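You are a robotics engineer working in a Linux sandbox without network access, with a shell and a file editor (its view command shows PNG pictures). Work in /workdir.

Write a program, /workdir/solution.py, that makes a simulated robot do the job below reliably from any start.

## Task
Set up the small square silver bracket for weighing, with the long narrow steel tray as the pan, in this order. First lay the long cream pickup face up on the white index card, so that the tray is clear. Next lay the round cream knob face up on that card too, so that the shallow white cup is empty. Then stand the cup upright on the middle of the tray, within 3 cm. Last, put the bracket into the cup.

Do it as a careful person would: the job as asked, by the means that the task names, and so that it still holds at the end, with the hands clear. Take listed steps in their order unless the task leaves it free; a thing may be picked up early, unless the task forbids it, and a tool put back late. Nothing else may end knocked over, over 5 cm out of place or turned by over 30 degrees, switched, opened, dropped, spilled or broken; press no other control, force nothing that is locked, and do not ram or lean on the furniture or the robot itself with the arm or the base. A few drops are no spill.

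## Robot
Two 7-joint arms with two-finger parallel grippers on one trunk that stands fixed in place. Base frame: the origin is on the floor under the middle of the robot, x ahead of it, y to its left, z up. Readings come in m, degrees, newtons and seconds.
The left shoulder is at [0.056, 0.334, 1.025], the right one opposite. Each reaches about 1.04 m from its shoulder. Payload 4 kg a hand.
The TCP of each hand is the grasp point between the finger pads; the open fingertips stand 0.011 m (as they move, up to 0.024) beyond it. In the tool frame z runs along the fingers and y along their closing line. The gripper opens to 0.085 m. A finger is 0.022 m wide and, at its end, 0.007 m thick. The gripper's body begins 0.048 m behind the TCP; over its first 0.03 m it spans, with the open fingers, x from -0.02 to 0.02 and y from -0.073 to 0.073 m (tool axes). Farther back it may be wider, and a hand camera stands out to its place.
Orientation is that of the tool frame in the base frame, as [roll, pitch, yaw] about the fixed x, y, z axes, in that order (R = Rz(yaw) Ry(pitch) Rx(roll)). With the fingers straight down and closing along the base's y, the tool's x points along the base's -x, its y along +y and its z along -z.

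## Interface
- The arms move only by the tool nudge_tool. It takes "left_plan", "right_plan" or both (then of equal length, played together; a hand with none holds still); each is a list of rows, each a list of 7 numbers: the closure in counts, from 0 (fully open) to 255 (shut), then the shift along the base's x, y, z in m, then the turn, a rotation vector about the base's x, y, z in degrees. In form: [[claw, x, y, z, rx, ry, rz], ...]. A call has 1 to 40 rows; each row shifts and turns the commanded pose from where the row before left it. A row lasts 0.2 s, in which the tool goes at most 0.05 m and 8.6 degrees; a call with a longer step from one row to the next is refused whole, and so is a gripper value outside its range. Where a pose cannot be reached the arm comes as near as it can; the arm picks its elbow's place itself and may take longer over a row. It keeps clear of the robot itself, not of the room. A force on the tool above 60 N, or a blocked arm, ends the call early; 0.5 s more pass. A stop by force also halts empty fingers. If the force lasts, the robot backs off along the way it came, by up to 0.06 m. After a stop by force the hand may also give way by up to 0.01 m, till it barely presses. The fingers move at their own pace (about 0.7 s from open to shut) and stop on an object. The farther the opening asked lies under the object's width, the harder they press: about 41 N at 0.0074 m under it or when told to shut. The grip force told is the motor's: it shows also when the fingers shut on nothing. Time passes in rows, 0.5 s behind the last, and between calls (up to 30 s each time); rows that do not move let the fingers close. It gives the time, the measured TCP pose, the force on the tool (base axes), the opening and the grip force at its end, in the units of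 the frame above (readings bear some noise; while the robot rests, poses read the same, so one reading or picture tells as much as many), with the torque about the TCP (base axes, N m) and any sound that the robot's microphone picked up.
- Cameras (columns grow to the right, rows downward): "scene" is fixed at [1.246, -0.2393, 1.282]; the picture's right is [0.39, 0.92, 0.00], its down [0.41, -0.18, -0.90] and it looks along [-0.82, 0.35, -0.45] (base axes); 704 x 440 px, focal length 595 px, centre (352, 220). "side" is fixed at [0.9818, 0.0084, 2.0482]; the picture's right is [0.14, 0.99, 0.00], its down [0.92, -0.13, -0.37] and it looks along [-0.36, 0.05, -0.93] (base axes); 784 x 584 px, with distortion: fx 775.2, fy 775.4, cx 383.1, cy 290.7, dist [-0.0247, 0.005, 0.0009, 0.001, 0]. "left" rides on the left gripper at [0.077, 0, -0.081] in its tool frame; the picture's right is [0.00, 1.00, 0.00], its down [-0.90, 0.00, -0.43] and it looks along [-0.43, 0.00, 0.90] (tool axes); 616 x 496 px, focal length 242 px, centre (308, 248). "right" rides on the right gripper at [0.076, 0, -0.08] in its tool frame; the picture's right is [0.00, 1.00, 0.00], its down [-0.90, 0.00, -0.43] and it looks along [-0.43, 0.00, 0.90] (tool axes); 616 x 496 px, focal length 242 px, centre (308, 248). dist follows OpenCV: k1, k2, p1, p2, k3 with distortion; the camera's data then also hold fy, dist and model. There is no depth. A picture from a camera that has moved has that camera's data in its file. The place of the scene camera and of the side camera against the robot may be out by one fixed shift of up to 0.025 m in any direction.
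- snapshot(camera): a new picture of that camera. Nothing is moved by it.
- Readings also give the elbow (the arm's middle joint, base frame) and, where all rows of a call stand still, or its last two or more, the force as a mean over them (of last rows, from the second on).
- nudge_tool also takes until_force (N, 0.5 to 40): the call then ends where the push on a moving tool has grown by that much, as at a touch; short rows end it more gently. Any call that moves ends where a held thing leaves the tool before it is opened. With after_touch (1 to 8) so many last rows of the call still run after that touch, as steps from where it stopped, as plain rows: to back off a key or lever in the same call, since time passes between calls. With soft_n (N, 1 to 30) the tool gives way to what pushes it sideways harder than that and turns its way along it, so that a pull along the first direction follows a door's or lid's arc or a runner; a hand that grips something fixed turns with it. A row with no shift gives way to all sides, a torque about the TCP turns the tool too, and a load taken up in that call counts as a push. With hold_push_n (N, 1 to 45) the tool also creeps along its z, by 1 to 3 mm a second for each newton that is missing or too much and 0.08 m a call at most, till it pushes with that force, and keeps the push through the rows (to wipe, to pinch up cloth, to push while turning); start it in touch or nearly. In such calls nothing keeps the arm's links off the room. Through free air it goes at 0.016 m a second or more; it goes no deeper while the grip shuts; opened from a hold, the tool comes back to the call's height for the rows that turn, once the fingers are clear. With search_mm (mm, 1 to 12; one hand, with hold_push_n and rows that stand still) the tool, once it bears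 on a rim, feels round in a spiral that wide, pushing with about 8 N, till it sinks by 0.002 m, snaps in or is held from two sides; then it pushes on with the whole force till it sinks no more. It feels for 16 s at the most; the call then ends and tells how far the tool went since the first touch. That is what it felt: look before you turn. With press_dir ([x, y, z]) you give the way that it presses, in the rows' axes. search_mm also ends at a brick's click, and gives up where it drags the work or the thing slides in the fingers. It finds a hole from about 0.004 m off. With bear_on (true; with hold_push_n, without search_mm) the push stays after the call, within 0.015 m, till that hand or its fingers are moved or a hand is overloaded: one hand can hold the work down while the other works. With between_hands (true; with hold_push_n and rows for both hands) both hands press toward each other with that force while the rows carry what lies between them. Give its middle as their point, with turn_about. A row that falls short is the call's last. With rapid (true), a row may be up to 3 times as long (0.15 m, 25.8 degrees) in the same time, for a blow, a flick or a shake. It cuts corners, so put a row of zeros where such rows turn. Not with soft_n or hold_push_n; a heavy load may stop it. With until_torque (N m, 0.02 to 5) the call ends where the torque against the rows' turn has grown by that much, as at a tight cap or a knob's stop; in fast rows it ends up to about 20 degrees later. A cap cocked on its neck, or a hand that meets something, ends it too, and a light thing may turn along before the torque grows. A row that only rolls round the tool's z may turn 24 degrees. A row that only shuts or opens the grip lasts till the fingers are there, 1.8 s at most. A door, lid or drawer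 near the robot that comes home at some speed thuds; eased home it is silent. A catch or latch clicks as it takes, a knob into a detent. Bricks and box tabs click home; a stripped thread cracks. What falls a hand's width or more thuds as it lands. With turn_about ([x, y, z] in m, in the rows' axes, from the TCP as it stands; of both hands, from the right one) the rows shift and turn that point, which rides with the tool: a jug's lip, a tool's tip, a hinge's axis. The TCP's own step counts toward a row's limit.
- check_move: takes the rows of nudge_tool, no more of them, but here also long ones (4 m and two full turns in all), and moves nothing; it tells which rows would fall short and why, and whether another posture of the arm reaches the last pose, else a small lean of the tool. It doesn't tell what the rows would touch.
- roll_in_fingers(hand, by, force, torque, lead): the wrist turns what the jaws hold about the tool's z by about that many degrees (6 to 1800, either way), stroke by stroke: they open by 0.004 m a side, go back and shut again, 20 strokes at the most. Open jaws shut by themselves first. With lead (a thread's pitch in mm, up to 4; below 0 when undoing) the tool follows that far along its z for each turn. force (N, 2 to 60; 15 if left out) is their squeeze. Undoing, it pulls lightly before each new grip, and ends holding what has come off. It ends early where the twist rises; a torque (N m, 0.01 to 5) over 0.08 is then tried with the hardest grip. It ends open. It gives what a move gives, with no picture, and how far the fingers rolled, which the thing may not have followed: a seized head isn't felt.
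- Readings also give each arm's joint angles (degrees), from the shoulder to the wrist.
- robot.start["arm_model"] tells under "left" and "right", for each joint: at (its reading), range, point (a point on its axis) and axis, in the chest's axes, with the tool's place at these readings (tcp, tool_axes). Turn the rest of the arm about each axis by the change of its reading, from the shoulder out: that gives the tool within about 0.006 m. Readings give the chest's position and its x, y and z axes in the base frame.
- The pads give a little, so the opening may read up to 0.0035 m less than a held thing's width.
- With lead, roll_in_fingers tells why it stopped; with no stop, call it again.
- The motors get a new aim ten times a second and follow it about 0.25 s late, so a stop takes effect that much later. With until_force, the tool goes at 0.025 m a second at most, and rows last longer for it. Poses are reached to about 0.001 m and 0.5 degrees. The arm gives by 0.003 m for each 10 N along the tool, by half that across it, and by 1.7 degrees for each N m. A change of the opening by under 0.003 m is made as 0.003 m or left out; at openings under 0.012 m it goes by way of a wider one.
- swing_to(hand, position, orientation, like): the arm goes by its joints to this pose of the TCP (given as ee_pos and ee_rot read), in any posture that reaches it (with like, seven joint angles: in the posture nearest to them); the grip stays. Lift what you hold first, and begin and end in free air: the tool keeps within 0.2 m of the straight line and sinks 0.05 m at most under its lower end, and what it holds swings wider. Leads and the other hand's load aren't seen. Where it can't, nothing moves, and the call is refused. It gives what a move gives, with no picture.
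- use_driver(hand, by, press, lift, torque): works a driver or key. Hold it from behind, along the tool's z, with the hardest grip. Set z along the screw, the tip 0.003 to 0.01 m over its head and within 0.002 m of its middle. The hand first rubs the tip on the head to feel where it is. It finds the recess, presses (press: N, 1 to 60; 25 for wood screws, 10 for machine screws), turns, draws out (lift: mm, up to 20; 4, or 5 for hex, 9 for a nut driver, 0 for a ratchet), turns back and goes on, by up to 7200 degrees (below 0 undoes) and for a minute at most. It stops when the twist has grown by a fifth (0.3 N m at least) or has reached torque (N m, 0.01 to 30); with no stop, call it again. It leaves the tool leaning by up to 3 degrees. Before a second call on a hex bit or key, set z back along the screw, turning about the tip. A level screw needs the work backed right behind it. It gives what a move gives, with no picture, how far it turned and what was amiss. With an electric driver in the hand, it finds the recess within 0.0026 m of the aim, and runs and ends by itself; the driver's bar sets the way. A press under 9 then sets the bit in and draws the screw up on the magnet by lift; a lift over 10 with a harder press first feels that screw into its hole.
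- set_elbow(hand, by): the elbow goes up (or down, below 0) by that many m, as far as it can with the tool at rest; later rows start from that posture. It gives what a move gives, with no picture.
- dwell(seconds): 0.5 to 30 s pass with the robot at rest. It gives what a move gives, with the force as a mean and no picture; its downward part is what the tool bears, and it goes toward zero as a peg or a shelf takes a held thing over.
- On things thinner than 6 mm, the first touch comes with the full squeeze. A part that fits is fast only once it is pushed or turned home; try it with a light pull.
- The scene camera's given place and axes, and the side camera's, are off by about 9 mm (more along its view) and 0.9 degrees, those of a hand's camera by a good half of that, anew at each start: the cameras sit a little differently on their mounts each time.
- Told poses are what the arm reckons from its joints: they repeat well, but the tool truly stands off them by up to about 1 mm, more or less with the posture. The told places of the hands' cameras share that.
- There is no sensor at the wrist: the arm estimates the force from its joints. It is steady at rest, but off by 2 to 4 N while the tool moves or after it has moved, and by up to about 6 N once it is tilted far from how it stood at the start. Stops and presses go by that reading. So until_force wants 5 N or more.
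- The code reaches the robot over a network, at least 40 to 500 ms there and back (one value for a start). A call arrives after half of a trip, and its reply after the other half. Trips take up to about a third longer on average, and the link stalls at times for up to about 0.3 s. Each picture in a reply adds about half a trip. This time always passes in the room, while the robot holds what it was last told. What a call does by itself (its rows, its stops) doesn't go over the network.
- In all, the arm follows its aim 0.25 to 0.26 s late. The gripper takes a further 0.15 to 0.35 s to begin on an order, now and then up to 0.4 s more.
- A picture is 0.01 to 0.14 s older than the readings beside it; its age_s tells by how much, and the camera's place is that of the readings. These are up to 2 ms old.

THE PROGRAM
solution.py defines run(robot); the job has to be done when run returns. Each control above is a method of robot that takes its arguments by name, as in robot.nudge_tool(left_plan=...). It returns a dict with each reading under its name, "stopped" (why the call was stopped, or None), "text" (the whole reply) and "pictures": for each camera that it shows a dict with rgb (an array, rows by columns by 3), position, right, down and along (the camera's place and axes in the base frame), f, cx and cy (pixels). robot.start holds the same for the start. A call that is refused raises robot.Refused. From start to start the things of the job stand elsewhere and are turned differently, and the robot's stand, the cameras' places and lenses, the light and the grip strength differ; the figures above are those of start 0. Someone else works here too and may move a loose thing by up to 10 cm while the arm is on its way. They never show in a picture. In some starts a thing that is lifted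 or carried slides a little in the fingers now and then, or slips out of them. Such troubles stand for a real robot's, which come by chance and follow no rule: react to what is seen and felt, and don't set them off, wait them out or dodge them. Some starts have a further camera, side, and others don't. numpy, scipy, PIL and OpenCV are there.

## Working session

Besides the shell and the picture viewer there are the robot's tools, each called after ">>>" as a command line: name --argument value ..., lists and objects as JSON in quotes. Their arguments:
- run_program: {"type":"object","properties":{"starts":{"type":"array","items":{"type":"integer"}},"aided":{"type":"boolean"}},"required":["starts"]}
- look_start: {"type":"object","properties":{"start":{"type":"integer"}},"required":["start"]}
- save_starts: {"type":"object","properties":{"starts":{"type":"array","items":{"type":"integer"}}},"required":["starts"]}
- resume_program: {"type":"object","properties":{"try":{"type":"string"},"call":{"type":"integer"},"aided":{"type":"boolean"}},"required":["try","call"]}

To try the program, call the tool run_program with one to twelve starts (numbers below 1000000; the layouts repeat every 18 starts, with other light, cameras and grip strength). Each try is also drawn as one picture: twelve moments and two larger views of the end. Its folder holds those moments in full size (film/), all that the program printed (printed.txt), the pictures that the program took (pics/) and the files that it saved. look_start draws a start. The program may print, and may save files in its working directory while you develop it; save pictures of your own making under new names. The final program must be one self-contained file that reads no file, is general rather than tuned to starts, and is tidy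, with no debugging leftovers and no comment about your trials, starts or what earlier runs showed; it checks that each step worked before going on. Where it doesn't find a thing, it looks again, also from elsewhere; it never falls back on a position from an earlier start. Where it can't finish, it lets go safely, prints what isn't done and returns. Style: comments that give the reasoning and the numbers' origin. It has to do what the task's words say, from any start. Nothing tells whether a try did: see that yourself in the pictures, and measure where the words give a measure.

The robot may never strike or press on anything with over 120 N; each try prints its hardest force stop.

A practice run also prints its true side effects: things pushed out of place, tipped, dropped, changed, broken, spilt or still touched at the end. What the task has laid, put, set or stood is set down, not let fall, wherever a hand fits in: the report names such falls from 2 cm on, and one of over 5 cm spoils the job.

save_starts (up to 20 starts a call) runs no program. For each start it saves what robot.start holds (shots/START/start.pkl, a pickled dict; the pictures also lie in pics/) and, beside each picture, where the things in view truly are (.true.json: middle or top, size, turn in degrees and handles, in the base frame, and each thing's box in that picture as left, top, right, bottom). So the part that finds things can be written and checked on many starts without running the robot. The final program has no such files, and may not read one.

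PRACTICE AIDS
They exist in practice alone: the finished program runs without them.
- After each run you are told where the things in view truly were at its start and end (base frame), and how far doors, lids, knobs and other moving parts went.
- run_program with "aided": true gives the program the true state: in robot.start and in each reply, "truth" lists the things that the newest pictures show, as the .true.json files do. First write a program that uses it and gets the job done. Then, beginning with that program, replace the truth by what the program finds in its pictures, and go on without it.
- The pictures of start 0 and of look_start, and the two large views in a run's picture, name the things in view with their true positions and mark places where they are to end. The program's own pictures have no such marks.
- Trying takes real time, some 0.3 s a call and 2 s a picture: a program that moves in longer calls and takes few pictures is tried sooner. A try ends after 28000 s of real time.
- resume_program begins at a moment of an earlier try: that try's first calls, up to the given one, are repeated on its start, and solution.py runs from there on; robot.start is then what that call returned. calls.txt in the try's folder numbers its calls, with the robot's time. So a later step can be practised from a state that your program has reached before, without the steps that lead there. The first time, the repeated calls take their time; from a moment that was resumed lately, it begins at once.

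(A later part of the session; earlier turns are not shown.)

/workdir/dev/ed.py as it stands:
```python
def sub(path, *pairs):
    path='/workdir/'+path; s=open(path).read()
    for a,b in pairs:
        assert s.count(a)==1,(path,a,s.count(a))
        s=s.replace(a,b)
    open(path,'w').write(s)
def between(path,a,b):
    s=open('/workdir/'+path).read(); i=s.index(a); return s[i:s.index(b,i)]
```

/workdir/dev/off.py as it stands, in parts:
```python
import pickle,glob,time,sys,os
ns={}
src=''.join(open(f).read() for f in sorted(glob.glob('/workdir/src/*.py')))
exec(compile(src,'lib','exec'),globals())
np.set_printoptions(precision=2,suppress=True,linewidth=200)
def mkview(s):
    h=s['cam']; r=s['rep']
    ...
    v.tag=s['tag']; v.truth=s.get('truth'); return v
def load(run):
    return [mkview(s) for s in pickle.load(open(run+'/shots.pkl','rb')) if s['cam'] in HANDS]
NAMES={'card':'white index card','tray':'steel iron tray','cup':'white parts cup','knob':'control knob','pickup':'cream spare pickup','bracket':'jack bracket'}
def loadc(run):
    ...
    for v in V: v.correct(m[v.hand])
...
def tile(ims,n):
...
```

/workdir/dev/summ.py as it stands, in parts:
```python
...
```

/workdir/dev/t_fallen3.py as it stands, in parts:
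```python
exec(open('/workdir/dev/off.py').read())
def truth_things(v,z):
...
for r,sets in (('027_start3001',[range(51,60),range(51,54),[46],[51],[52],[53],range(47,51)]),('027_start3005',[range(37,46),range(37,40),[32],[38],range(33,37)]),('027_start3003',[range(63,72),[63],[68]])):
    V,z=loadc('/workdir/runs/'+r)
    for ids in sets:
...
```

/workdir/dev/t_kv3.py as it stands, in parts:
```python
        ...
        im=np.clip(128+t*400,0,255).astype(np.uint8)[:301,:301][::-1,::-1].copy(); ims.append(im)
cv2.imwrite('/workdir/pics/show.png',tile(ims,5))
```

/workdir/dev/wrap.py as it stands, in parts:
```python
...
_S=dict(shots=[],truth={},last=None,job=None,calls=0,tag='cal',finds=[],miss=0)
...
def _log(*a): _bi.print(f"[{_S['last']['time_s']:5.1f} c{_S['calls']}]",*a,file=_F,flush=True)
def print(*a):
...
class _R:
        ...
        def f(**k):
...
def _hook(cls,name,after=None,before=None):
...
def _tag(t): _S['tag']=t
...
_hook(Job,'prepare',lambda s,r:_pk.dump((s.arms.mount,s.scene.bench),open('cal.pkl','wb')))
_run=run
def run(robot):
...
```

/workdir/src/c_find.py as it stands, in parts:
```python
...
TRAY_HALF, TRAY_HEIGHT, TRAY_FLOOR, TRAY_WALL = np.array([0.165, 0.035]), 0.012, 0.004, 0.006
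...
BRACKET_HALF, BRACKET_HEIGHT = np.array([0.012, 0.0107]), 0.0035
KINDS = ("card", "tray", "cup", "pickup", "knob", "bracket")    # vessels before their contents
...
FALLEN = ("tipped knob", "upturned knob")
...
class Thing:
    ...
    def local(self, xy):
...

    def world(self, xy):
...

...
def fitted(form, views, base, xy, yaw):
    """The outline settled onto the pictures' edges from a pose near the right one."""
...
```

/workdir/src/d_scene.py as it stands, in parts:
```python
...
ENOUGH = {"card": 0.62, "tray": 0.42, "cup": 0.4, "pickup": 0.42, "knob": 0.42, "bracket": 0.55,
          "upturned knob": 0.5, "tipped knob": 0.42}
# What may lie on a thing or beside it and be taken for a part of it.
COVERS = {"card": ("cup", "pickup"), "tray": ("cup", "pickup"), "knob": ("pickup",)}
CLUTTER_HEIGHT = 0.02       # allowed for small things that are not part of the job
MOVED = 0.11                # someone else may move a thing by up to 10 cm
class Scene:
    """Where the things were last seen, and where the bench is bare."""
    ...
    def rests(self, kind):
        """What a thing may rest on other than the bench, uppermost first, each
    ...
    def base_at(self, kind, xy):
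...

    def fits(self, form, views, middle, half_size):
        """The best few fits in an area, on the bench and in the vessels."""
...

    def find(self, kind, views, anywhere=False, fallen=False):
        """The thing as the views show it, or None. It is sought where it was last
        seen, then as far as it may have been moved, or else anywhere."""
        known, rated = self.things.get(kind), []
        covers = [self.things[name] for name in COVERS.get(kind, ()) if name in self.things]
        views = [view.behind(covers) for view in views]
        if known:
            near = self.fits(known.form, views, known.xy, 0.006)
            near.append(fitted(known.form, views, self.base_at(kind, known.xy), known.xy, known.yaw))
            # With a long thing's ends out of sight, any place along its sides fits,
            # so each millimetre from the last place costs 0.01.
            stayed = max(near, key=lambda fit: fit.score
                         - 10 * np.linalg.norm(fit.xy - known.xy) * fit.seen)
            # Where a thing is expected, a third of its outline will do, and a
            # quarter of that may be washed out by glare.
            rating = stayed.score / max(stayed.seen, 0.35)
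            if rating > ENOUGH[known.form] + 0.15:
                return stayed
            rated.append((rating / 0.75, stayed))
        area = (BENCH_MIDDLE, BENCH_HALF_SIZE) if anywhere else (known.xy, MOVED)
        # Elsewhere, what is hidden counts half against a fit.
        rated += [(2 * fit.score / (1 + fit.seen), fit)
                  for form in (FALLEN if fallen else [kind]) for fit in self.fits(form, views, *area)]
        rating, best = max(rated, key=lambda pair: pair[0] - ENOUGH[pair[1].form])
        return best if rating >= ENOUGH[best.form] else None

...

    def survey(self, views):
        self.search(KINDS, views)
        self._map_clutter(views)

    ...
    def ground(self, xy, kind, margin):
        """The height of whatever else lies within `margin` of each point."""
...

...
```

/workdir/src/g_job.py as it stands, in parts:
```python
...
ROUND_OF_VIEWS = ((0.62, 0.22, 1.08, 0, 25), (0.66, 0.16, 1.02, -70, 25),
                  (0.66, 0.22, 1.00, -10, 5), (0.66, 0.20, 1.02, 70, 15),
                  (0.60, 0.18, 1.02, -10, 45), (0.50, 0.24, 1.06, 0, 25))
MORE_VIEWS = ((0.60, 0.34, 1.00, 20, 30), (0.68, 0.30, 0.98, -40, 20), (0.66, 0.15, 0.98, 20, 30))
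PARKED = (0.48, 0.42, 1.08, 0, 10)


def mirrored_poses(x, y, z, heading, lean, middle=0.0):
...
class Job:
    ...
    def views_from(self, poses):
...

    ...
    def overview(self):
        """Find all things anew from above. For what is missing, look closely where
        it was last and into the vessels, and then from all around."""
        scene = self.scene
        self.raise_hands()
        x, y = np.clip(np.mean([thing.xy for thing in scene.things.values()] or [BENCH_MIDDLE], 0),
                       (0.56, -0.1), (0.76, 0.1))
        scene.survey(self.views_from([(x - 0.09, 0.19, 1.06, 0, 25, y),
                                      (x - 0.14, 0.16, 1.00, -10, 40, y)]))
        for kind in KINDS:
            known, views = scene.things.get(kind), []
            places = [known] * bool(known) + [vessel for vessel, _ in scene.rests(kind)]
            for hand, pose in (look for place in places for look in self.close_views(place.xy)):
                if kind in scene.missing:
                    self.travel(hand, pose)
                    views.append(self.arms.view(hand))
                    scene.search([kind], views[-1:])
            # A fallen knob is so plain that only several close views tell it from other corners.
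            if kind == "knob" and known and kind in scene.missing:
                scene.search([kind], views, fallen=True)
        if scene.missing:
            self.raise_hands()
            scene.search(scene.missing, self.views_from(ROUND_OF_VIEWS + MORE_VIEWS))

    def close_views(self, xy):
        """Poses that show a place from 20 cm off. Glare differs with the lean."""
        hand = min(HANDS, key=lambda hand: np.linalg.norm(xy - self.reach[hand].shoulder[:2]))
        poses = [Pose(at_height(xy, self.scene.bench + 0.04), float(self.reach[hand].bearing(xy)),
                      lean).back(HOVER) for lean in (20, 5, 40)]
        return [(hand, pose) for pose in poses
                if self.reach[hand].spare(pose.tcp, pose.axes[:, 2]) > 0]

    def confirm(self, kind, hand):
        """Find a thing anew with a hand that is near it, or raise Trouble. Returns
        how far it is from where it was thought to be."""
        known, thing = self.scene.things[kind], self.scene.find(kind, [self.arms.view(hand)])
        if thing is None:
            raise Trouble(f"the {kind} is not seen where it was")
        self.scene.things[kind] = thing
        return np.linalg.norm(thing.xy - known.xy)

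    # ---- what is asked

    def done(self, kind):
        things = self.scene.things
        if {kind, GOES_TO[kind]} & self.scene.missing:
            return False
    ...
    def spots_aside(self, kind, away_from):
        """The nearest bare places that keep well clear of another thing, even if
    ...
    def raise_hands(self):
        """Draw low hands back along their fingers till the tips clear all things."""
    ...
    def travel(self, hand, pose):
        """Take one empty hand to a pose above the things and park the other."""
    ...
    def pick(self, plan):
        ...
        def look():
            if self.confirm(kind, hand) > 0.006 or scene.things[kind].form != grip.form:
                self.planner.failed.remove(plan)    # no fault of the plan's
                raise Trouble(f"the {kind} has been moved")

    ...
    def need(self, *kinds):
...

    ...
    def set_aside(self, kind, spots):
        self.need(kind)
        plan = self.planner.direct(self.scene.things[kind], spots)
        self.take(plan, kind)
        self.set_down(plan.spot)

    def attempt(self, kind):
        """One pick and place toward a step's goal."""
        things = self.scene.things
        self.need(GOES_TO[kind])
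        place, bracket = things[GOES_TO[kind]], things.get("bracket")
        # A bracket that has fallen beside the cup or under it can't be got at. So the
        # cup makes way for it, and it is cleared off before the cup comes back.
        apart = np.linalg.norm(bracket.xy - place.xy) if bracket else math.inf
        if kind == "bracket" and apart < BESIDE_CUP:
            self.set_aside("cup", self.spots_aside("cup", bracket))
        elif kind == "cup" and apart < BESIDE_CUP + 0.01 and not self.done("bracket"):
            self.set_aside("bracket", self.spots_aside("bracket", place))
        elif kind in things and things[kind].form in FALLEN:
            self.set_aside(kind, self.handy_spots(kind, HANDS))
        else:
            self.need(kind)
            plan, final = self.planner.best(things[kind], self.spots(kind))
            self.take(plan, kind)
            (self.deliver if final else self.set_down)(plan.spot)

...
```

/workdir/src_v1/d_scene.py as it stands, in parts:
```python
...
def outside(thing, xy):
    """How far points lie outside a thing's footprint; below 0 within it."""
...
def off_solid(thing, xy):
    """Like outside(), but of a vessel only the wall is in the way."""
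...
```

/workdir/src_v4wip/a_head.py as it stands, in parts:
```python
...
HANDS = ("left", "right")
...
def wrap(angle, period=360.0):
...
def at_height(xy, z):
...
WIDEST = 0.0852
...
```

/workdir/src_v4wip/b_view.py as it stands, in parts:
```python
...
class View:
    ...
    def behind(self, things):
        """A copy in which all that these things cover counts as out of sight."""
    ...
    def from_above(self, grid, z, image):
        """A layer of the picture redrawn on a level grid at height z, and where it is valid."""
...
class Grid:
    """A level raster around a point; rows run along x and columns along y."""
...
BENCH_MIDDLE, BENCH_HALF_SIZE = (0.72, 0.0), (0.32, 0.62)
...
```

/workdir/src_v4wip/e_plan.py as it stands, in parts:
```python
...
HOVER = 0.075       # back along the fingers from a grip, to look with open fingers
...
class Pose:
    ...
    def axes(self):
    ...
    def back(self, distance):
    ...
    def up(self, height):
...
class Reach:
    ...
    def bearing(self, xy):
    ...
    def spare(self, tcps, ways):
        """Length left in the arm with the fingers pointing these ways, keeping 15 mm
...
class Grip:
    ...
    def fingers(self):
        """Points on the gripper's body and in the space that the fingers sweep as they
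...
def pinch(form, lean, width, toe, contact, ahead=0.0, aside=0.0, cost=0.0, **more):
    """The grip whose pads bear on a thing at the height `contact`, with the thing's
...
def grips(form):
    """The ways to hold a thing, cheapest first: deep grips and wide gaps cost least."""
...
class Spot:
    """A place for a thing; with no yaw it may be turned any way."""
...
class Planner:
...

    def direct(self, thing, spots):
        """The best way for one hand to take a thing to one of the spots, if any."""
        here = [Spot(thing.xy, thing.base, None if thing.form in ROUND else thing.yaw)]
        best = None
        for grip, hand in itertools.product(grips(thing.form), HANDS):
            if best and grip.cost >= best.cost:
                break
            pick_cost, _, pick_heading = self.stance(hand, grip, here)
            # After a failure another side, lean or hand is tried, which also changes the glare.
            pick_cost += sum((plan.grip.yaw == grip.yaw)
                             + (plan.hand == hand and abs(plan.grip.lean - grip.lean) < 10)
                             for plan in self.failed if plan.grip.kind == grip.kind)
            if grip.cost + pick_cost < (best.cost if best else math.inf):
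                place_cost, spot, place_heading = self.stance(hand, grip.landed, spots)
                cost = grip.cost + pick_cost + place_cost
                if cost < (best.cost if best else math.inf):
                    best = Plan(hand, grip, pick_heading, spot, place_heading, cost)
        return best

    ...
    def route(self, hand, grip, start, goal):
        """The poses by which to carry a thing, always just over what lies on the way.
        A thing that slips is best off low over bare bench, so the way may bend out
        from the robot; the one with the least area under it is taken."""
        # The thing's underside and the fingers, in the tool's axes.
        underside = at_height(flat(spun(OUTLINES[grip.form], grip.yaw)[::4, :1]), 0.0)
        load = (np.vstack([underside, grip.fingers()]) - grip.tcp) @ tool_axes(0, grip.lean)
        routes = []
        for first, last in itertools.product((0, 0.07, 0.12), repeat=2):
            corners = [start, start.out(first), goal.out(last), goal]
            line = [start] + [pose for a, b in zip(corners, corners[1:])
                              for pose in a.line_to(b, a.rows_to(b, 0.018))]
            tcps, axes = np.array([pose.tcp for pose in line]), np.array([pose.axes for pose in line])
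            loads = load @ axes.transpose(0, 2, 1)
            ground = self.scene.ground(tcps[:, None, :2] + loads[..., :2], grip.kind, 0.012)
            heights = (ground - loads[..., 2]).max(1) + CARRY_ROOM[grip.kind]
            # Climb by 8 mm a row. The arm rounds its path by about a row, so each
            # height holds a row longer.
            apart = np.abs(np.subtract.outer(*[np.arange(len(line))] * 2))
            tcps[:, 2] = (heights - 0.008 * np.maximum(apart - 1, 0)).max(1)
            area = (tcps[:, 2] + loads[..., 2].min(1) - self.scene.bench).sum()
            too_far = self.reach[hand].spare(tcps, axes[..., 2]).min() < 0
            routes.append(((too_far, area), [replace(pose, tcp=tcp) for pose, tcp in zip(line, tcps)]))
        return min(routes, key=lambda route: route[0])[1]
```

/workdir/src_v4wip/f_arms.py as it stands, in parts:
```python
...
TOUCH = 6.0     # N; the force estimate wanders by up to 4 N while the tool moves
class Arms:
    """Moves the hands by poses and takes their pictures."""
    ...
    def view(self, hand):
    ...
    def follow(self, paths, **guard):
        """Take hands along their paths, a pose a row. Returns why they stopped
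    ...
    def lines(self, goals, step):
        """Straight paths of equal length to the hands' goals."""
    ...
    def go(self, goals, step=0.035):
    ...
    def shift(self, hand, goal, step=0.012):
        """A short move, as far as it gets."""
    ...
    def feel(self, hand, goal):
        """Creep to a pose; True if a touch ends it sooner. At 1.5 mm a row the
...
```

```bash
cd /workdir; python3 dev/summ.py 029 | cut -c1-230; grep -n "knob" runs/029_start4000/log.txt | sed -n 1,80p | cut -c1-190
```

```text
== 029_start4000 [663.5  cal 1405 T0.4/v-1.8 T-0.4/v-1.8 | pi:0,0,0t0
    [119.5 c46] PRINT(aside) knob
    [180.2 c79]    find#24/4 knob None
    [197.0 c82]    find#25/1 knob None
    [198.5 c84]    find#26/1 knob None
    [200.7 c86]    find#27/1 knob None
    [202.4 c88]    find#28/1 knob None
    [203.9 c90]    find#29/1 knob None
    [206.2 c92]    find#30/1 knob None
    [208.6 c94]    find#31/1 knob None
    [210.2 c96]    find#32/1 knob None
    [212.5 c98]    find#33/1 knob None
    [212.5 c98]    find#33/9 knob None
    [238.9 c125]    find#51/18 knob None
    [238.9 c125] PRINT TIPPED bench [0.639, 0.491, 0.81] 76 found knob [0.6264 0.4639] 0 b0.8000 sc0.00 seen0.00 | err [-12.6 -27.1] dz3.0 yaw0 tilt76 {'knob'}
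    [238.9 c125] PRINT Looking again: the knob has not been found
    [243.7 c131]    find#55/4 knob None
    [260.6 c134]    find#56/1 knob None
    [262.1 c136]    find#57/1 knob None
    [264.2 c138]    find#58/1 knob None
    [265.9 c140]    find#59/1 knob None
    [267.4 c142]    find#60/1 knob None
    [269.5 c144]    find#61/1 knob None
    [271.8 c146]    find#62/1 knob None
    [273.3 c148]    find#63/1 knob None
    [275.4 c150]    find#64/1 knob None
    [275.4 c150]    find#64/9 knob None
    [303.8 c177]    find#82/18 knob None
    [303.8 c177] PRINT Looking again: the knob has not been found
    [309.4 c183]    find#86/4 knob None
    [326.0 c186]    find#87/1 knob None
    [327.5 c188]    find#88/1 knob None
    [329.8 c190]    find#89/1 knob None
    [331.4 c192]    find#90/1 knob None
    [332.9 c194]    find#91/1 knob None
    [335.1 c196]    find#92/1 knob None
    [337.4 c198]    find#93/1 knob None
    [338.8 c200]    find#94/1 knob None
    [341.0 c202]    find#95/1 knob None
    [341.0 c202]    find#95/9 knob None
    [367.0 c229]    find#113/18 knob None
    [367.0 c229] PRINT Looking again: the knob has not been found
    [372.1 c235]    find#117/4 knob None
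    [388.5 c238]    find#118/1 knob None
    [389.9 c240]    find#119/1 knob None
    [392.1 c242]    find#120/1 knob None
    [394.5 c244]    find#121/1 knob None
    [395.9 c246]    find#122/1 knob None
    [398.0 c248]    find#123/1 knob None
    [400.3 c250]    find#124/1 knob None
    [401.8 c252]    find#125/1 knob None
    [403.9 c254]    find#126/1 knob None
    [403.9 c254]    find#126/9 knob None
    [431.7 c281]    find#144/18 knob None
    [431.7 c281] PRINT Looking again: the knob has not been found
    [438.2 c287]    find#148/4 knob None
    [463.6 c290]    find#149/1 knob None
    [465.2 c292]    find#150/1 knob None
    [467.4 c294]    find#151/1 knob None
    [469.1 c296]    find#152/1 knob None
    [470.7 c298]    find#153/1 knob None
    [473.2 c300]    find#154/1 knob None
    [475.5 c302]    find#155/1 knob None
    [477.0 c304]    find#156/1 knob None
    [479.3 c306]    find#157/1 knob None
    [479.3 c306]    find#157/9 knob None
    [507.5 c333]    find#175/18 knob None
    [507.5 c333] PRINT Looking again: the knob has not been found
    [512.4 c339]    find#179/4 knob None
    [538.5 c342]    find#180/1 knob None
    [539.9 c344]    find#181/1 knob None
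    [542.2 c346]    find#182/1 knob None
    [544.3 c348]    find#183/1 knob None
    [545.7 c350]    find#184/1 knob None
    [548.3 c352]    find#185/1 knob None
    [550.6 c354]    find#186/1 knob None
    [552.1 c356]    find#187/1 knob None
    [554.5 c358]    find#188/1 knob None
    [554.5 c358]    find#188/9 knob None
    [582.0 c385]    find#206/18 knob None
    [582.0 c385] PRINT Looking again: the knob has not been found
    [587.1 c391]    find#210/4 knob None
    [613.5 c394]    find#211/1 knob None
    [614.9 c396]    find#212/1 knob None
    [617.4 c398]    find#213/1 knob None
    [619.5 c400]    find#214/1 knob None
    [620.9 c402]    find#215/1 knob None
    [623.5 c404]    find#216/1 knob None
    [625.9 c406]    find#217/1 knob None
    [627.4 c408]    find#218/1 knob None
    [630.0 c410]    find#219/1 knob None
    [630.0 c410]    find#219/9 knob None
    [659.3 c437]    find#237/18 knob None
    [659.3 c437] PRINT Looking again: the knob has not been found
    [659.3 c437] PRINT RESULT bench False [0.639, 0.491, 0.81] 76
    [663.5 c438] PRINT Not done: lay the knob face up on the card; stand the cup on the middle of the tray; put the bracket into the cup
== 029_start4002 [359.3  cal 1255 T0.4/v-0.2 T0.1/v-0.2 | pi:-1,-1,-1t0
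    [108.7 c40]    STOP: stopped in row 5 (right hand): the held thing left the tool [[0.6483, 0.1314, 0.8592], [-0.5, 0.1, 0.6])]
    [108.7 c40] PRINT Looking again: stopped in row 5 (right hand): the held thing left the tool; the commanded pose is now the measured one
    [153.9 c64] PRINT(aside) knob
    [220.1 c97]    find#30/4 knob None
    [235.8 c100]    find#31/1 knob None
    [237.6 c102]    find#32/1 knob None
    [240.2 c104]    find#33/1 knob None
    [242.9 c106]    find#34/1 knob None
    [244.7 c108]    find#35/1 knob None
    [247.6 c110]    find#36/1 knob None
    [250.3 c112]    find#37/1 knob None
    [252.2 c114]    find#38/1 knob None
    [255.1 c116]    find#39/1 knob None
    [255.1 c116] PRINT TIPPED bench [0.667, 0.583, 0.81] 76 found tipped knob [0.6683 0.583 ] 177 b0.8003 sc0.47 seen1.00 | err [1.3 0. ] dz8.3 yaw0 tilt76 set()
    [255.1 c116] PRINT(aside) knob
    [255.1 c116] PRINT right left tipped knob lean 35 flip -55 h -3 -57 [0.639 0.369] 8.2
    [265.8 c119] PRINT Looking again: the left hand fell short of its pose
    [272.2 c126]    find#44/4 knob None
    [288.9 c129] PRINT(aside) knob
    [288.9 c129] PRINT right left tipped knob lean 35 flip -55 h 14 -57 [0.639 0.369] 8.1
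    [316.1 c142] PRINT RESULT bench True [0.64, 0.369, 0.806] 0
    [336.4 c150] PRINT TIP TROUBLE the left hand fell short of its pose
    [352.6 c161] PRINT TIPPED card [0.645, -0.078, 0.81] 0 found knob [ 0.6441 -0.0784] 0 b0.8043 sc0.79 seen1.00 | err [-0.9 -0.4] dz0.3 yaw0 tilt0 set()
    [352.6 c161] PRINT RESULT card True [0.645, -0.078, 0.81] 0
    [352.6 c161] PRINT NO TIP over
    [352.6 c161] PRINT NO TIP tray
    [352.6 c161] PRINT NO TIP cup
    [359.3 c162] PRINT Not done: lay the knob face up on the card; stand the cup on the middle of the tray; put the bracket into the cup
6:[ 35.3 c22]    find#11/12  knob [0.6253 0.3319] 0 b0.8022 sc0.75 seen1.00 | err [0.3 1.9] dz-1.8 yaw0 tilt0
17:[ 81.0 c31]    find#11/12  knob [0.6256 0.3319] 0 b0.8040 sc0.74 seen1.00 | err [0.6 1.9] dz0.0 yaw0 tilt0
30:[119.5 c46] PRINT(aside) knob
31:[128.7 c49]    find#16/1  knob [0.6262 0.3315] 0 b0.8040 sc0.85 seen0.94 | err [1.2 1.5] dz0.0 yaw0 tilt0
32:[132.7 c52]    find#17/1  knob [0.6259 0.3312] 0 b0.8040 sc0.87 seen0.95 | err [0.9 1.2] dz0.0 yaw0 tilt0
38:[152.5 c60]    find#18/1  knob [0.5791 0.4303] 10 b0.8000 sc0.87 seen1.00 | err [1.1 1.3] dz0.0 yaw0 tilt0
39:[154.0 c62]    find#19/1  knob [0.5794 0.4306] 10 b0.8000 sc0.89 seen1.00 | err [1.4 1.6] dz0.0 yaw0 tilt0
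40:[156.9 c65]    find#20/1  knob [0.5796 0.4304] 10 b0.8000 sc0.88 seen1.00 | err [1.6 1.4] dz0.0 yaw0 tilt0
50:[180.2 c79]    find#24/4 knob None
52:[197.0 c82]    find#25/1 knob None
53:[198.5 c84]    find#26/1 knob None
54:[200.7 c86]    find#27/1 knob None
55:[202.4 c88]    find#28/1 knob None
56:[203.9 c90]    find#29/1 knob None
57:[206.2 c92]    find#30/1 knob None
58:[208.6 c94]    find#31/1 knob None
59:[210.2 c96]    find#32/1 knob None
60:[212.5 c98]    find#33/1 knob None
61:[212.5 c98]    find#33/9 knob None
62:[238.9 c125]    find#51/18 knob None
63:[238.9 c125] PRINT TIPPED bench [0.639, 0.491, 0.81] 76 found knob [0.6264 0.4639] 0 b0.8000 sc0.00 seen0.00 | err [-12.6 -27.1] dz3.0 yaw0 tilt76 {'knob'}
64:[238.9 c125] PRINT Looking again: the knob has not been found
69:[243.7 c131]    find#55/4 knob None
71:[260.6 c134]    find#56/1 knob None
72:[262.1 c136]    find#57/1 knob None
73:[264.2 c138]    find#58/1 knob None
74:[265.9 c140]    find#59/1 knob None
75:[267.4 c142]    find#60/1 knob None
76:[269.5 c144]    find#61/1 knob None
77:[271.8 c146]    find#62/1 knob None
78:[273.3 c148]    find#63/1 knob None
79:[275.4 c150]    find#64/1 knob None
80:[275.4 c150]    find#64/9 knob None
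81:[303.8 c177]    find#82/18 knob None
82:[303.8 c177] PRINT Looking again: the knob has not been found
87:[309.4 c183]    find#86/4 knob None
89:[326.0 c186]    find#87/1 knob None
90:[327.5 c188]    find#88/1 knob None
91:[329.8 c190]    find#89/1 knob None
92:[331.4 c192]    find#90/1 knob None
93:[332.9 c194]    find#91/1 knob None
94:[335.1 c196]    find#92/1 knob None
95:[337.4 c198]    find#93/1 knob None
96:[338.8 c200]    find#94/1 knob None
97:[341.0 c202]    find#95/1 knob None
98:[341.0 c202]    find#95/9 knob None
99:[367.0 c229]    find#113/18 knob None
100:[367.0 c229] PRINT Looking again: the knob has not been found
105:[372.1 c235]    find#117/4 knob None
107:[388.5 c238]    find#118/1 knob None
108:[389.9 c240]    find#119/1 knob None
109:[392.1 c242]    find#120/1 knob None
110:[394.5 c244]    find#121/1 knob None
111:[395.9 c246]    find#122/1 knob None
112:[398.0 c248]    find#123/1 knob None
113:[400.3 c250]    find#124/1 knob None
114:[401.8 c252]    find#125/1 knob None
115:[403.9 c254]    find#126/1 knob None
116:[403.9 c254]    find#126/9 knob None
117:[431.7 c281]    find#144/18 knob None
118:[431.7 c281] PRINT Looking again: the knob has not been found
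123:[438.2 c287]    find#148/4 knob None
125:[463.6 c290]    find#149/1 knob None
126:[465.2 c292]    find#150/1 knob None
127:[467.4 c294]    find#151/1 knob None
128:[469.1 c296]    find#152/1 knob None
129:[470.7 c298]    find#153/1 knob None
130:[473.2 c300]    find#154/1 knob None
131:[475.5 c302]    find#155/1 knob None
132:[477.0 c304]    find#156/1 knob None
133:[479.3 c306]    find#157/1 knob None
134:[479.3 c306]    find#157/9 knob None
135:[507.5 c333]    find#175/18 knob None
136:[507.5 c333] PRINT Looking again: the knob has not been found
141:[512.4 c339]    find#179/4 knob None
143:[538.5 c342]    find#180/1 knob None
144:[539.9 c344]    find#181/1 knob None
145:[542.2 c346]    find#182/1 knob None
146:[544.3 c348]    find#183/1 knob None
147:[545.7 c350]    find#184/1 knob None
```

```bash
cd /workdir; cat > dev/t_kv4.py <<'E'
exec(open('/workdir/dev/off.py').read())
ims=[];tin=[]
for a in sys.argv[1:]:
    r,ids=a.split('#'); V,z=loadc('/workdir/runs/'+r.replace('s','_start'))
    for i in map(int,ids.split(',')):
        v=V[i]; T=v.truth['control knob']; g=Grid(T['centre'][:2],0.025,0.025/100); im,_=v.from_above(g,T['centre'][2],v.rgb)
        d=v.eye-np.array(T['centre']); f=max(Scene.fits(type('S',(),dict(bench=z,rests=lambda s,k:[],base_at=lambda s,k,xy:z+T['centre'][2]-.81))(),'tipped knob',[v],np.array(T['centre'][:2]),0.004),key=lambda f:f.score)
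        im=im[:201,:201,::-1][::-1,::-1].copy(); cv2.putText(im,f'{i} {d[0]:.2f} {d[1]:.2f} s{f.score:.2f} y{f.yaw:.0f}',(2,12),0,0.4,(0,0,255),1); ims.append(im)
        t=v.from_above(g,T['centre'][2],v.tones)[0][...,1]; t=np.clip(128+(t-np.median(t))*400,0,255).astype(np.uint8)[:201,:201][::-1,::-1]; tin.append(np.dstack([t]*3))
cv2.imwrite('/workdir/pics/show.png',tile(ims+tin,len(ims)))
E
python3 dev/t_kv4.py 029s4000#25,26,27,28 029s4002#31,32,33; grep -n "fell short" -B3 runs/029_start4002/log.txt | cut -c1-260
```

```text
77-[255.1 c116] PRINT(aside) knob
78-[255.1 c116] PRINT right left tipped knob lean 35 flip -55 h -3 -57 [0.639 0.369] 8.2
79-[261.3 c118]    find#40/1  tipped knob [0.6635 0.5847] 316 b0.8003 sc0.48 seen0.89 | err [-3.5  1.7] dz8.3 yaw0 tilt76
80:[265.8 c119] PRINT Looking again: the left hand fell short of its pose
--
101-[327.1 c148]    feel False above goal -0.3 [-1.6, 1.0, 0.5]
102-[329.3 c149]    grip 0.0235 16.5 [0.6446 0.3688 0.8254]
103-[329.3 c149]    route 35 x 0.645 0.645 0.617 h 35 49 49 50 34 31 30 29 28 26 24 15
104:[336.4 c150] PRINT TIP TROUBLE the left hand fell short of its pose
```

View /workdir/pics/show.png

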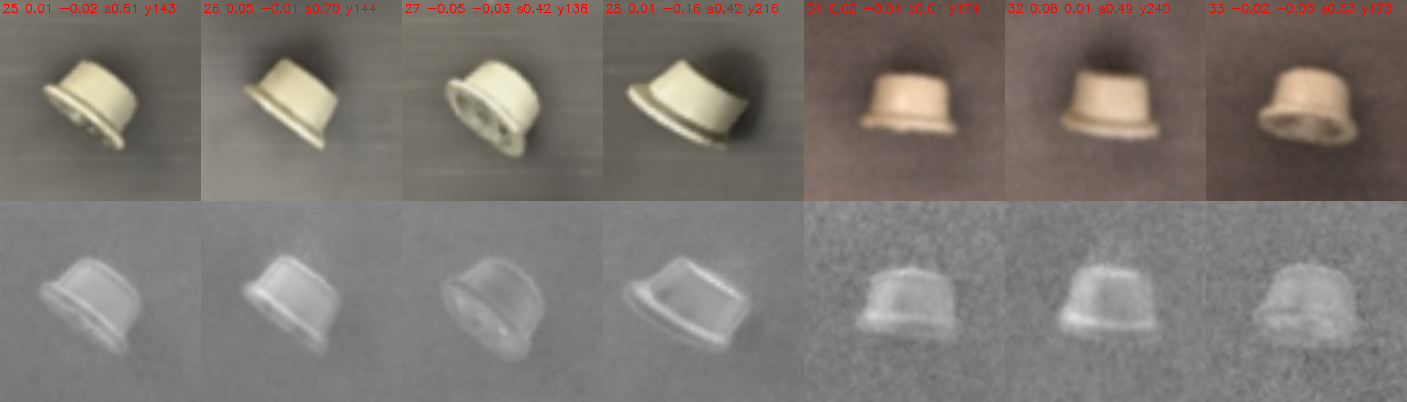

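```bash
cd /workdir
python3 - <<'E'
import pickle,glob,numpy as np
s=pickle.load(open(sorted(glob.glob('shots/*/start.pkl'))[0],'rb'))
m=s['arm_model']['left']
for k,v in m.items(): print(k,np.round(v,3).tolist())
import json
for i in (186,238,220,253,323):
    f=glob.glob(f'runs/028_start4001/pics/{i}_*.json')[0]; print(f[-14:],json.load(open(f)))
E
```

```text
at [-41.33, 34.67, -69.87, 79.06, 32.16, 87.96, 154.15]
range [[-175.0, 175.0], [-126.0, 126.0], [-175.0, 175.0], [2.0, 145.0], [-175.0, 175.0], [-117.0, 117.0], [-175.0, 175.0]]
point [[0.06, 0.33, -0.128], [0.056, 0.334, 0.0], [0.142, 0.418, 0.173], [0.23, 0.492, 0.35], [0.415, 0.396, 0.345], [0.51, 0.349, 0.342], [0.509, 0.349, 0.174]]
axis [[0.0, 0.0, -1.0], [-0.66, 0.751, 0.0], [0.427, 0.376, 0.822], [0.353, 0.768, -0.534], [0.898, -0.438, -0.036], [0.438, 0.899, -0.003], [-0.002, -0.002, -1.0]]Traceback (most recent call last):
  File "<stdin>", line 4, in <module>
    return _wrapfunc(a, 'round', decimals=decimals, out=out)
    return _wrapit(obj, method, *args, **kwds)
    result = getattr(arr, method)(*args, **kwds)
numpy._core._exceptions._UFuncOutputCastingError: Cannot cast ufunc 'multiply' output from dtype('float64') to dtype('bool') with casting rule 'same_kind'
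```

```bash
cd /workdir; python3 - <<'E'
exec(open('dev/ed.py').read())
old=between('src/d_scene.py','    def find(self','    def survey(')
new='''    def uncovered(self, kind, views):
        """The views less what lies on a thing or beside it and might pass for a part of it."""
        covers = {"card": ("cup", "pickup"), "tray": ("cup", "pickup"), "knob": ("pickup",)}
        things = [self.things[name] for name in covers.get(kind, ()) if name in self.things]
        return [view.behind(things) for view in views]

    def find(self, kind, views, anywhere=False):
        """The thing as the views show it, right side up, or None. It is sought where
        it was last seen, then as far as it may have been moved, or else anywhere."""
        known, views, rated = self.things.get(kind), self.uncovered(kind, views), []
        if known and known.form == kind:
            near = self.fits(kind, views, known.xy, 0.006)
            near.append(fitted(kind, views, self.base_at(kind, known.xy), known.xy, known.yaw))
            # With a long thing's ends out of sight, any place along its sides fits,
            # so each millimetre from the last place costs 0.01.
            stayed = max(near, key=lambda fit: fit.score
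                         - 10 * np.linalg.norm(fit.xy - known.xy) * fit.seen)
            # Where a thing is expected, a third of its outline will do, and a
            # quarter of that may be washed out by glare.
            rating = stayed.score / max(stayed.seen, 0.35)
            if rating > ENOUGH[kind] + 0.15:
                return stayed
            rated.append((rating / 0.75, stayed))
        area = (BENCH_MIDDLE, BENCH_HALF_SIZE) if anywhere else (known.xy, MOVED)
        # Elsewhere, what is hidden counts half against a fit.
        rated += [(2 * fit.score / (1 + fit.seen), fit) for fit in self.fits(kind, views, *area)]
        rating, best = max(rated, key=lambda pair: pair[0])
        return best if rating >= ENOUGH[kind] else None

    def fallen_knobs(self, view, middle, half_size):
        """Fits of a knob that lies on its side or on its skirt, the best first."""
        views = self.uncovered("knob", [view])
        return sorted((fit for form in FALLEN for fit in self.fits(form, views, middle, half_size)),
                      key=lambda fit: -fit.score)

    def search(self, kinds, views):
        """Find these things anew, vessels before what may lie in them."""
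        for kind in [kind for kind in KINDS if kind in kinds]:
            thing = self.find(kind, views, anywhere=True)
            if thing:
                self.note(thing)
            else:
                self.missing.add(kind)

    def note(self, thing):
        self.things[thing.kind] = thing
        self.missing.discard(thing.kind)

'''
sub('src/d_scene.py',(old,new),(between('src/d_scene.py','# What may lie on a thing or beside','CLUTTER_HEIGHT = 0.02'),''),
('"upturned knob": 0.5, "tipped knob": 0.42','"upturned knob": 0.5, "tipped knob": 0.5'))
old=between('src/g_job.py','        for kind in KINDS:\n            known, views','    def confirm(')
new='''        for kind in KINDS:
            places = [scene.things.get(kind)] + [vessel for vessel, _ in scene.rests(kind)]
            for place, lean in itertools.product(filter(None, places), (FROM_ABOVE, 5, 40)):
                if kind in scene.missing:
                    scene.search([kind], self.close_view(place.xy, lean))
        if "knob" in scene.missing & set(scene.things):
            self.find_fallen_knob()
        if scene.missing:
            self.raise_hands()
            scene.search(scene.missing, self.views_from(ROUND_OF_VIEWS + MORE_VIEWS))

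    def close_view(self, xy, lean):
        """A view of a place from 20 cm off, or no view if that is out of reach.
        Glare differs with the lean."""
        hand = min(HANDS, key=lambda hand: np.linalg.norm(xy - self.reach[hand].shoulder[:2]))
        pose = Pose(at_height(xy, self.scene.bench + 0.04), float(self.reach[hand].bearing(xy)),
                    lean).back(HOVER)
        if self.reach[hand].spare(pose.tcp, pose.axes[:, 2]) < 0:
            return []
        self.travel(hand, pose)
        return [self.arms.view(hand)]

    def find_fallen_knob(self):
        """A fallen knob is so plain that it is only made out from straight above.
        So the likeliest places around its last one are each looked at that way."""
        scene = self.scene

        def fits(xy, half_size):
            return [fit for view in self.close_view(xy, FROM_ABOVE)
                    for fit in scene.fallen_knobs(view, xy, half_size)]

        best = max((fit for guess in fits(scene.things["knob"].xy, MOVED)[:4]
                    for fit in fits(guess.xy, 0.01)), key=lambda fit: fit.score, default=None)
        if best and best.score >= ENOUGH[best.form]:
            scene.note(best)

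'''
sub('src/g_job.py',(old,new),
("            if self.confirm(kind, hand) > 0.006 or scene.things[kind].form != grip.form:\n","            # A fallen knob can't be made out from here, and it has only just been seen.\n            if grip.form not in FALLEN and self.confirm(kind, hand) > 0.006:\n"),
('PARKED = (0.48, 0.42, 1.08, 0, 10)\n','PARKED = (0.48, 0.42, 1.08, 0, 10)\nFROM_ABOVE = 25         # the lean at which a hand\'s camera looks straight down\n'),
('''    def attempt(self, kind):
        """One pick and place toward a step's goal."""
''','''    def free_bracket(self):
        """Where the bracket has fallen too near the tray's wall for a finger to get
        between, slide it clear under the shut fingertips, as one does a coin."""
        arms, scene = self.arms, self.scene
        bracket, tray = scene.things["bracket"], scene.things["tray"]
        # Half its diagonal is 16 mm, and a finger is 7 mm thick.
        if tray.off_solid(bracket.xy) > 0.024:
            return
        along, across = tray.local(bracket.xy)
        if tray.outside(bracket.xy) < 0:
            goal = tray.world((np.clip(along, -0.13, 0.13), 0))
        else:
            goal = tray.world((along, math.copysign(TRAY_HALF[1] + 0.04, across)))
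            if scene.ground(goal, "bracket", 0.025) > scene.bench:
                return
        presses = [pinch("bracket", lean, width=0, toe=BRACKET_HEIGHT, contact=BRACKET_HEIGHT, gap=0)
                   for lean in (15, 25, 35)]
        plan = self.planner.direct(bracket, [Spot(goal, bracket.base)], presses)
        if plan is None:
            return
        hand, press = plan.hand, plan.grip.pose(bracket.xy, bracket.base, plan.pick_heading)
        self.travel(hand, press.back(HOVER))
        if self.confirm("bracket", hand) < 0.006:
            arms.fingers(hand, 0)
            arms.go({hand: press.up(TRAY_HEIGHT)}, 0.012)
            if arms.feel(hand, press.up(-0.008)):
                start = arms.pose(hand)
                end = replace(start, tcp=start.tcp + at_height(goal - bracket.xy, 0))
                arms.follow(arms.lines({hand: end}, 0.003), hold_push_n=TOUCH, press_dir=[0, 0, -1])
            arms.shift(hand, arms.pose(hand).back(HOVER))
            arms.fingers(hand, WIDEST)
            self.confirm("bracket", hand)

    def attempt(self, kind):
        """One pick and place toward a step's goal."""
'''),
('''            self.set_aside("bracket", self.spots_aside("bracket", place))
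''','''            self.free_bracket()
            self.set_aside("bracket", self.spots_aside("bracket", place))
'''),
('''            self.need(kind)
            plan, final =''','''            self.need(kind)
            if kind == "bracket":
                self.free_bracket()
            plan, final ='''))
sub('src/e_plan.py',
('''    def direct(self, thing, spots):
        """The best way for one hand to take a thing to one of the spots, if any."""''',
'''    def direct(self, thing, spots, ways=None):
        """The best way for one hand to take a thing to one of the spots, if any,
        with its usual grips or with these."""'''),
('itertools.product(grips(thing.form), HANDS)','itertools.product(ways or grips(thing.form), HANDS)'),
('''        A thing that slips is best off low over bare bench, so the way may bend out
        from the robot; the one with the least area under it is taken."""''',
'''        A thing that slips is easiest to pick up again from the bare bench, so the way
        may bend out from the robot to keep off the tray and the other things."""'''),
('''            area = (tcps[:, 2] + loads[..., 2].min(1) - self.scene.bench).sum()
''','''            # A row over something counts as much as five over the bench.
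            length = len(line) + 4 * (ground.max(1) > self.scene.bench).sum()
'''),('(too_far, area)','(too_far, length)'))
open('dev/wrap.py','a').write('''_ga=Arms.go_along
def _ga2(self,paths):
    try: return _ga(self,paths)
    except Trouble as e:
        if 'fell short' in str(e):
            for h,p in paths.items():
                q=self.pose(h); _log('   TEXT short',h,p[-1].tcp,round(p[-1].heading),round(p[-1].lean),'at',q.tcp,round(q.heading),round(q.lean),self.readings[h+'_joint angles'])
        raise
Arms.go_along=_ga2
_hook(Job,'free_bracket',before=lambda s:_tag('free bracket'))
_hook(Scene,'fallen_knobs',lambda s,r,v,m,h:_log(f"   fallen#{len(_S['shots'])-1}",*[f'{f.form[:3]} {f.xy} {f.yaw:.0f} {f.score:.2f};' for f in r[:4 if h>.05 else 2]]))
''')
E
sed -i 's/^_run=run$/_run=run/' dev/wrap.py; python3 dev/build.py dev; python3 dev/t_plan2.py | tail -22 | cut -c1-220; sed -n 205,215p runs/028_start4001/calls.txt
```

```text
5 pi l l25 t9 y0 c5.2 | kn l l25 t3 y0 c2.5 | cu l l0 t11 y0 c0.0 | br r l20 t1 y90 c1.8
6 pi r l20 t9 y0 c3.6 | kn l l20 t3 y0 c2.4 | cu l l0 t11 y0 c0.0 | br r l15 t1 y90 c1.6
7 pi r l15 t4 y0 c1.6 | kn l l15 t3 y0 c1.4 | cu l l0 t11 y0 c0.0 | br r l20 t1 y90 c2.2
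8 pi r l20 t5 y90 c4.0 | kn l l25 t3 y0 c2.5 | cu l l10 t11 y0 c0.3 | br l l30 t1 y0 c3.2
9 pi r l5 t9 y0 c2.6 | kn l l25 t3 y0 c3.4 | cu l l5 t11 y0 c0.1 | br r l15 t1 y90 c1.0
10 pi r l15 t4 y0 c1.3 | kn l l15 t3 y0 c1.6 | cu l l0 t11 y0 c0.0 | br l l20 t1 y90 c1.4
11 pi r l0 t4 y0 c0.8 | kn l l20 t3 y0 c2.4 | cu l l0 t11 y0 c0.0 | br r l20 t1 y0 c2.0
12 pi r l15 t4 y0 c1.8 | kn r l15 t3 y0 c1.2 | cu l l0 t11 y0 c0.1 | br r l15 t1 y90 c1.1
13 pi r l10 t9 y0 c2.7 | kn l l5 t3 y0 c0.8 | cu l l0 t11 y0 c0.0 | br l l15 t1 y90 c1.2
14 pi r l15 t4 y0 c1.8 | kn l l20 t3 y0 c2.4 | cu l l5 t11 y0 c0.1 | br r l20 t1 y90 c1.4
15 pi r l20 t5 y90 c4.1 | kn l l15 t3 y0 c1.4 | cu l l0 t11 y0 c0.0 | br l l15 t1 y90 c1.0
16 pi r l0 t9 y0 c2.4 | kn l l5 t3 y0 c0.7 | cu l l0 t11 y0 c0.0 | br l l15 t1 y90 c1.1
17 pi l l20 t5 y90 c4.8 | kn l l25 t3 y0 c2.2 | cu l l0 t11 y0 c0.0 | br l l15 t1 y0 c3.6
0.7353482220240386 0.30950161550466904
8 ['tray', 'pickup'] pi r l35 t5 y90 c6.4 | kn l l25 t3 y0 c2.5 | cu l l25 t11 y0 c1.6 | br l l30 t1 y0 c14.2
8 ['card'] pi r l20 t5 y90 c6.3 | kn> l l25 t3 y0 c2.0 7s | kn r l25 t3 y0 c3.8 | cu l l10 t11 y0 c0.3 | br l l30 t1 y0 c3.2
8 ['cup', 'knob'] pi r l20 t5 y90 c4.0 | kn l l25 t3 y0 c2.5 | cu l l20 t11 y0 c1.4 | br l l30 t1 y0 c3.2
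8 ['bracket'] pi r l20 t5 y90 c4.0 | kn l l25 t3 y0 c2.5 | cu l l10 t11 y0 c0.3 | br l l40 t1 y-20 c12.1
17 ['tray', 'pickup'] pi l l20 t5 y90 c4.8 | kn l l25 t3 y0 c2.2 | cu l l15 t11 y0 c0.6 | br l l20 t1 y0 c4.0
17 ['card'] pi l l35 t5 y90 c8.2 | kn> l l15 t3 y0 c1.0 4s | kn r l20 t3 y0 c3.1 | cu l l0 t11 y0 c0.0 | br l l15 t1 y0 c3.6
17 ['cup', 'knob'] pi l l20 t5 y90 c4.8 | kn l l25 t3 y0 c2.2 | cu l l15 t11 y0 c0.6 | br l l15 t1 y0 c3.6
17 ['bracket'] pi l l20 t5 y90 c4.8 | kn l l25 t3 y0 c2.2 | cu l l0 t11 y0 c0.0 | br l l20 t1 y0 c2.0
205 455.2 s nudge_tool
206 459.2 s nudge_tool
207 459.3 s snapshot
208 459.4 s snapshot
209 461.5 s nudge_tool
210 461.6 s snapshot
211 461.7 s snapshot
212 478.1 s nudge_tool
213 480.4 s nudge_tool
214 480.4 s snapshot
215 482.9 s nudge_tool
```

>>> resume_program --try "028_start4001" --call 131 --aided true

```text
start 4001: the program ran to its end; ended at 838 s after 280 calls; force stops 0; side effects: none; picture: runs/030_start4001/film.png
truly, at the start (base frame, m): cream spare pickup middle [0.697, 0.094, 0.811], turned -73.0 degrees; white index card middle [0.705, -0.14, 0.8], turned -90.0 degrees; control knob middle [0.725, 0.38, 0.81], turned -90.0 degrees; white parts cup middle [0.725, 0.38, 0.815], turned -90.0 degrees; steel iron tray top [0.705, 0.13, 0.804], turned -90.0 degrees; jack bracket middle [0.739, -0.244, 0.802], turned -35.0 degrees; steel iron tray middle [0.705, 0.13, 0.806], turned -90.0 degrees
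truly, at the end (base frame, m): cream spare pickup middle [0.69, -0.134, 0.808], turned -81.0 degrees; white index card middle [0.705, -0.14, 0.8], turned -90.0 degrees; control knob middle [0.726, -0.107, 0.806], turned -75.0 degrees; white parts cup middle [0.701, 0.126, 0.827], turned -81.0 degrees; steel iron tray top [0.701, 0.131, 0.804], turned -92.0 degrees; jack bracket middle [0.698, 0.124, 0.818], turned -55.0 degrees
truly, parts that move: ink pad lid turns from 0 (shut) to 115 (open) degrees: -0 at the start, -0 to -0 on the way, -0 at the end; third tuning peg turns from 0 (shut) to 360 (open) degrees: 0 at the start, 0 to 0 on the way, 0 at the end; second tuning peg turns from 0 (shut) to 360 (open) degrees: 0 at the start, 0 to 0 on the way, 0 at the end; first tuning peg turns from 0 (shut) to 360 (open) degrees: 0 at the start, 0 to 0 on the way, 0 at the end; control plate tone knob turns from 0 (shut) to 300 (open) degrees: 0 at the start, 0 to 0 on the way, 0 at the end; third string post turns from 0 (shut) to 360 (open) degrees: 0 at the start, 0 to 0 on the way, 0 at the end; second string post turns from 0 (shut) to 360 (open) degrees: 0 at the start, 0 to 0 on the way, 0 at the end; sixth string post turns from 0 (shut) to 360 (open) degrees: -0 at the start, -0 to -0 on the way, -0 at the end
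```

>>> resume_program --try "028_start4001" --call 251 --aided true

```text
start 4001: the program ran to its end; ended at 828 s after 148 calls; force stops 0; side effects: none; picture: runs/031_start4001/film.png
truly, at the start (base frame, m): cream spare pickup middle [0.697, 0.094, 0.811], turned -73.0 degrees; white index card middle [0.705, -0.14, 0.8], turned -90.0 degrees; control knob middle [0.725, 0.38, 0.81], turned -90.0 degrees; white parts cup middle [0.725, 0.38, 0.815], turned -90.0 degrees; steel iron tray top [0.705, 0.13, 0.804], turned -90.0 degrees; jack bracket middle [0.739, -0.244, 0.802], turned -35.0 degrees; steel iron tray middle [0.705, 0.13, 0.806], turned -90.0 degrees
truly, at the end (base frame, m): cream spare pickup middle [0.69, -0.134, 0.808], turned -81.0 degrees; white index card middle [0.705, -0.14, 0.8], turned -90.0 degrees; control knob middle [0.726, -0.107, 0.806], turned -75.0 degrees; white parts cup middle [0.699, 0.137, 0.827], turned -96.0 degrees; steel iron tray top [0.7, 0.133, 0.804], turned -92.0 degrees; jack bracket middle [0.693, 0.132, 0.818], turned -47.0 degrees
truly, parts that move: ink pad lid turns from 0 (shut) to 115 (open) degrees: -0 at the start, -0 to -0 on the way, -0 at the end; third tuning peg turns from 0 (shut) to 360 (open) degrees: 0 at the start, 0 to 0 on the way, 0 at the end; third string post turns from 0 (shut) to 360 (open) degrees: 0 at the start, 0 to 0 on the way, 0 at the end; second tuning peg turns from 0 (shut) to 360 (open) degrees: 0 at the start, 0 to 0 on the way, 0 at the end
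```

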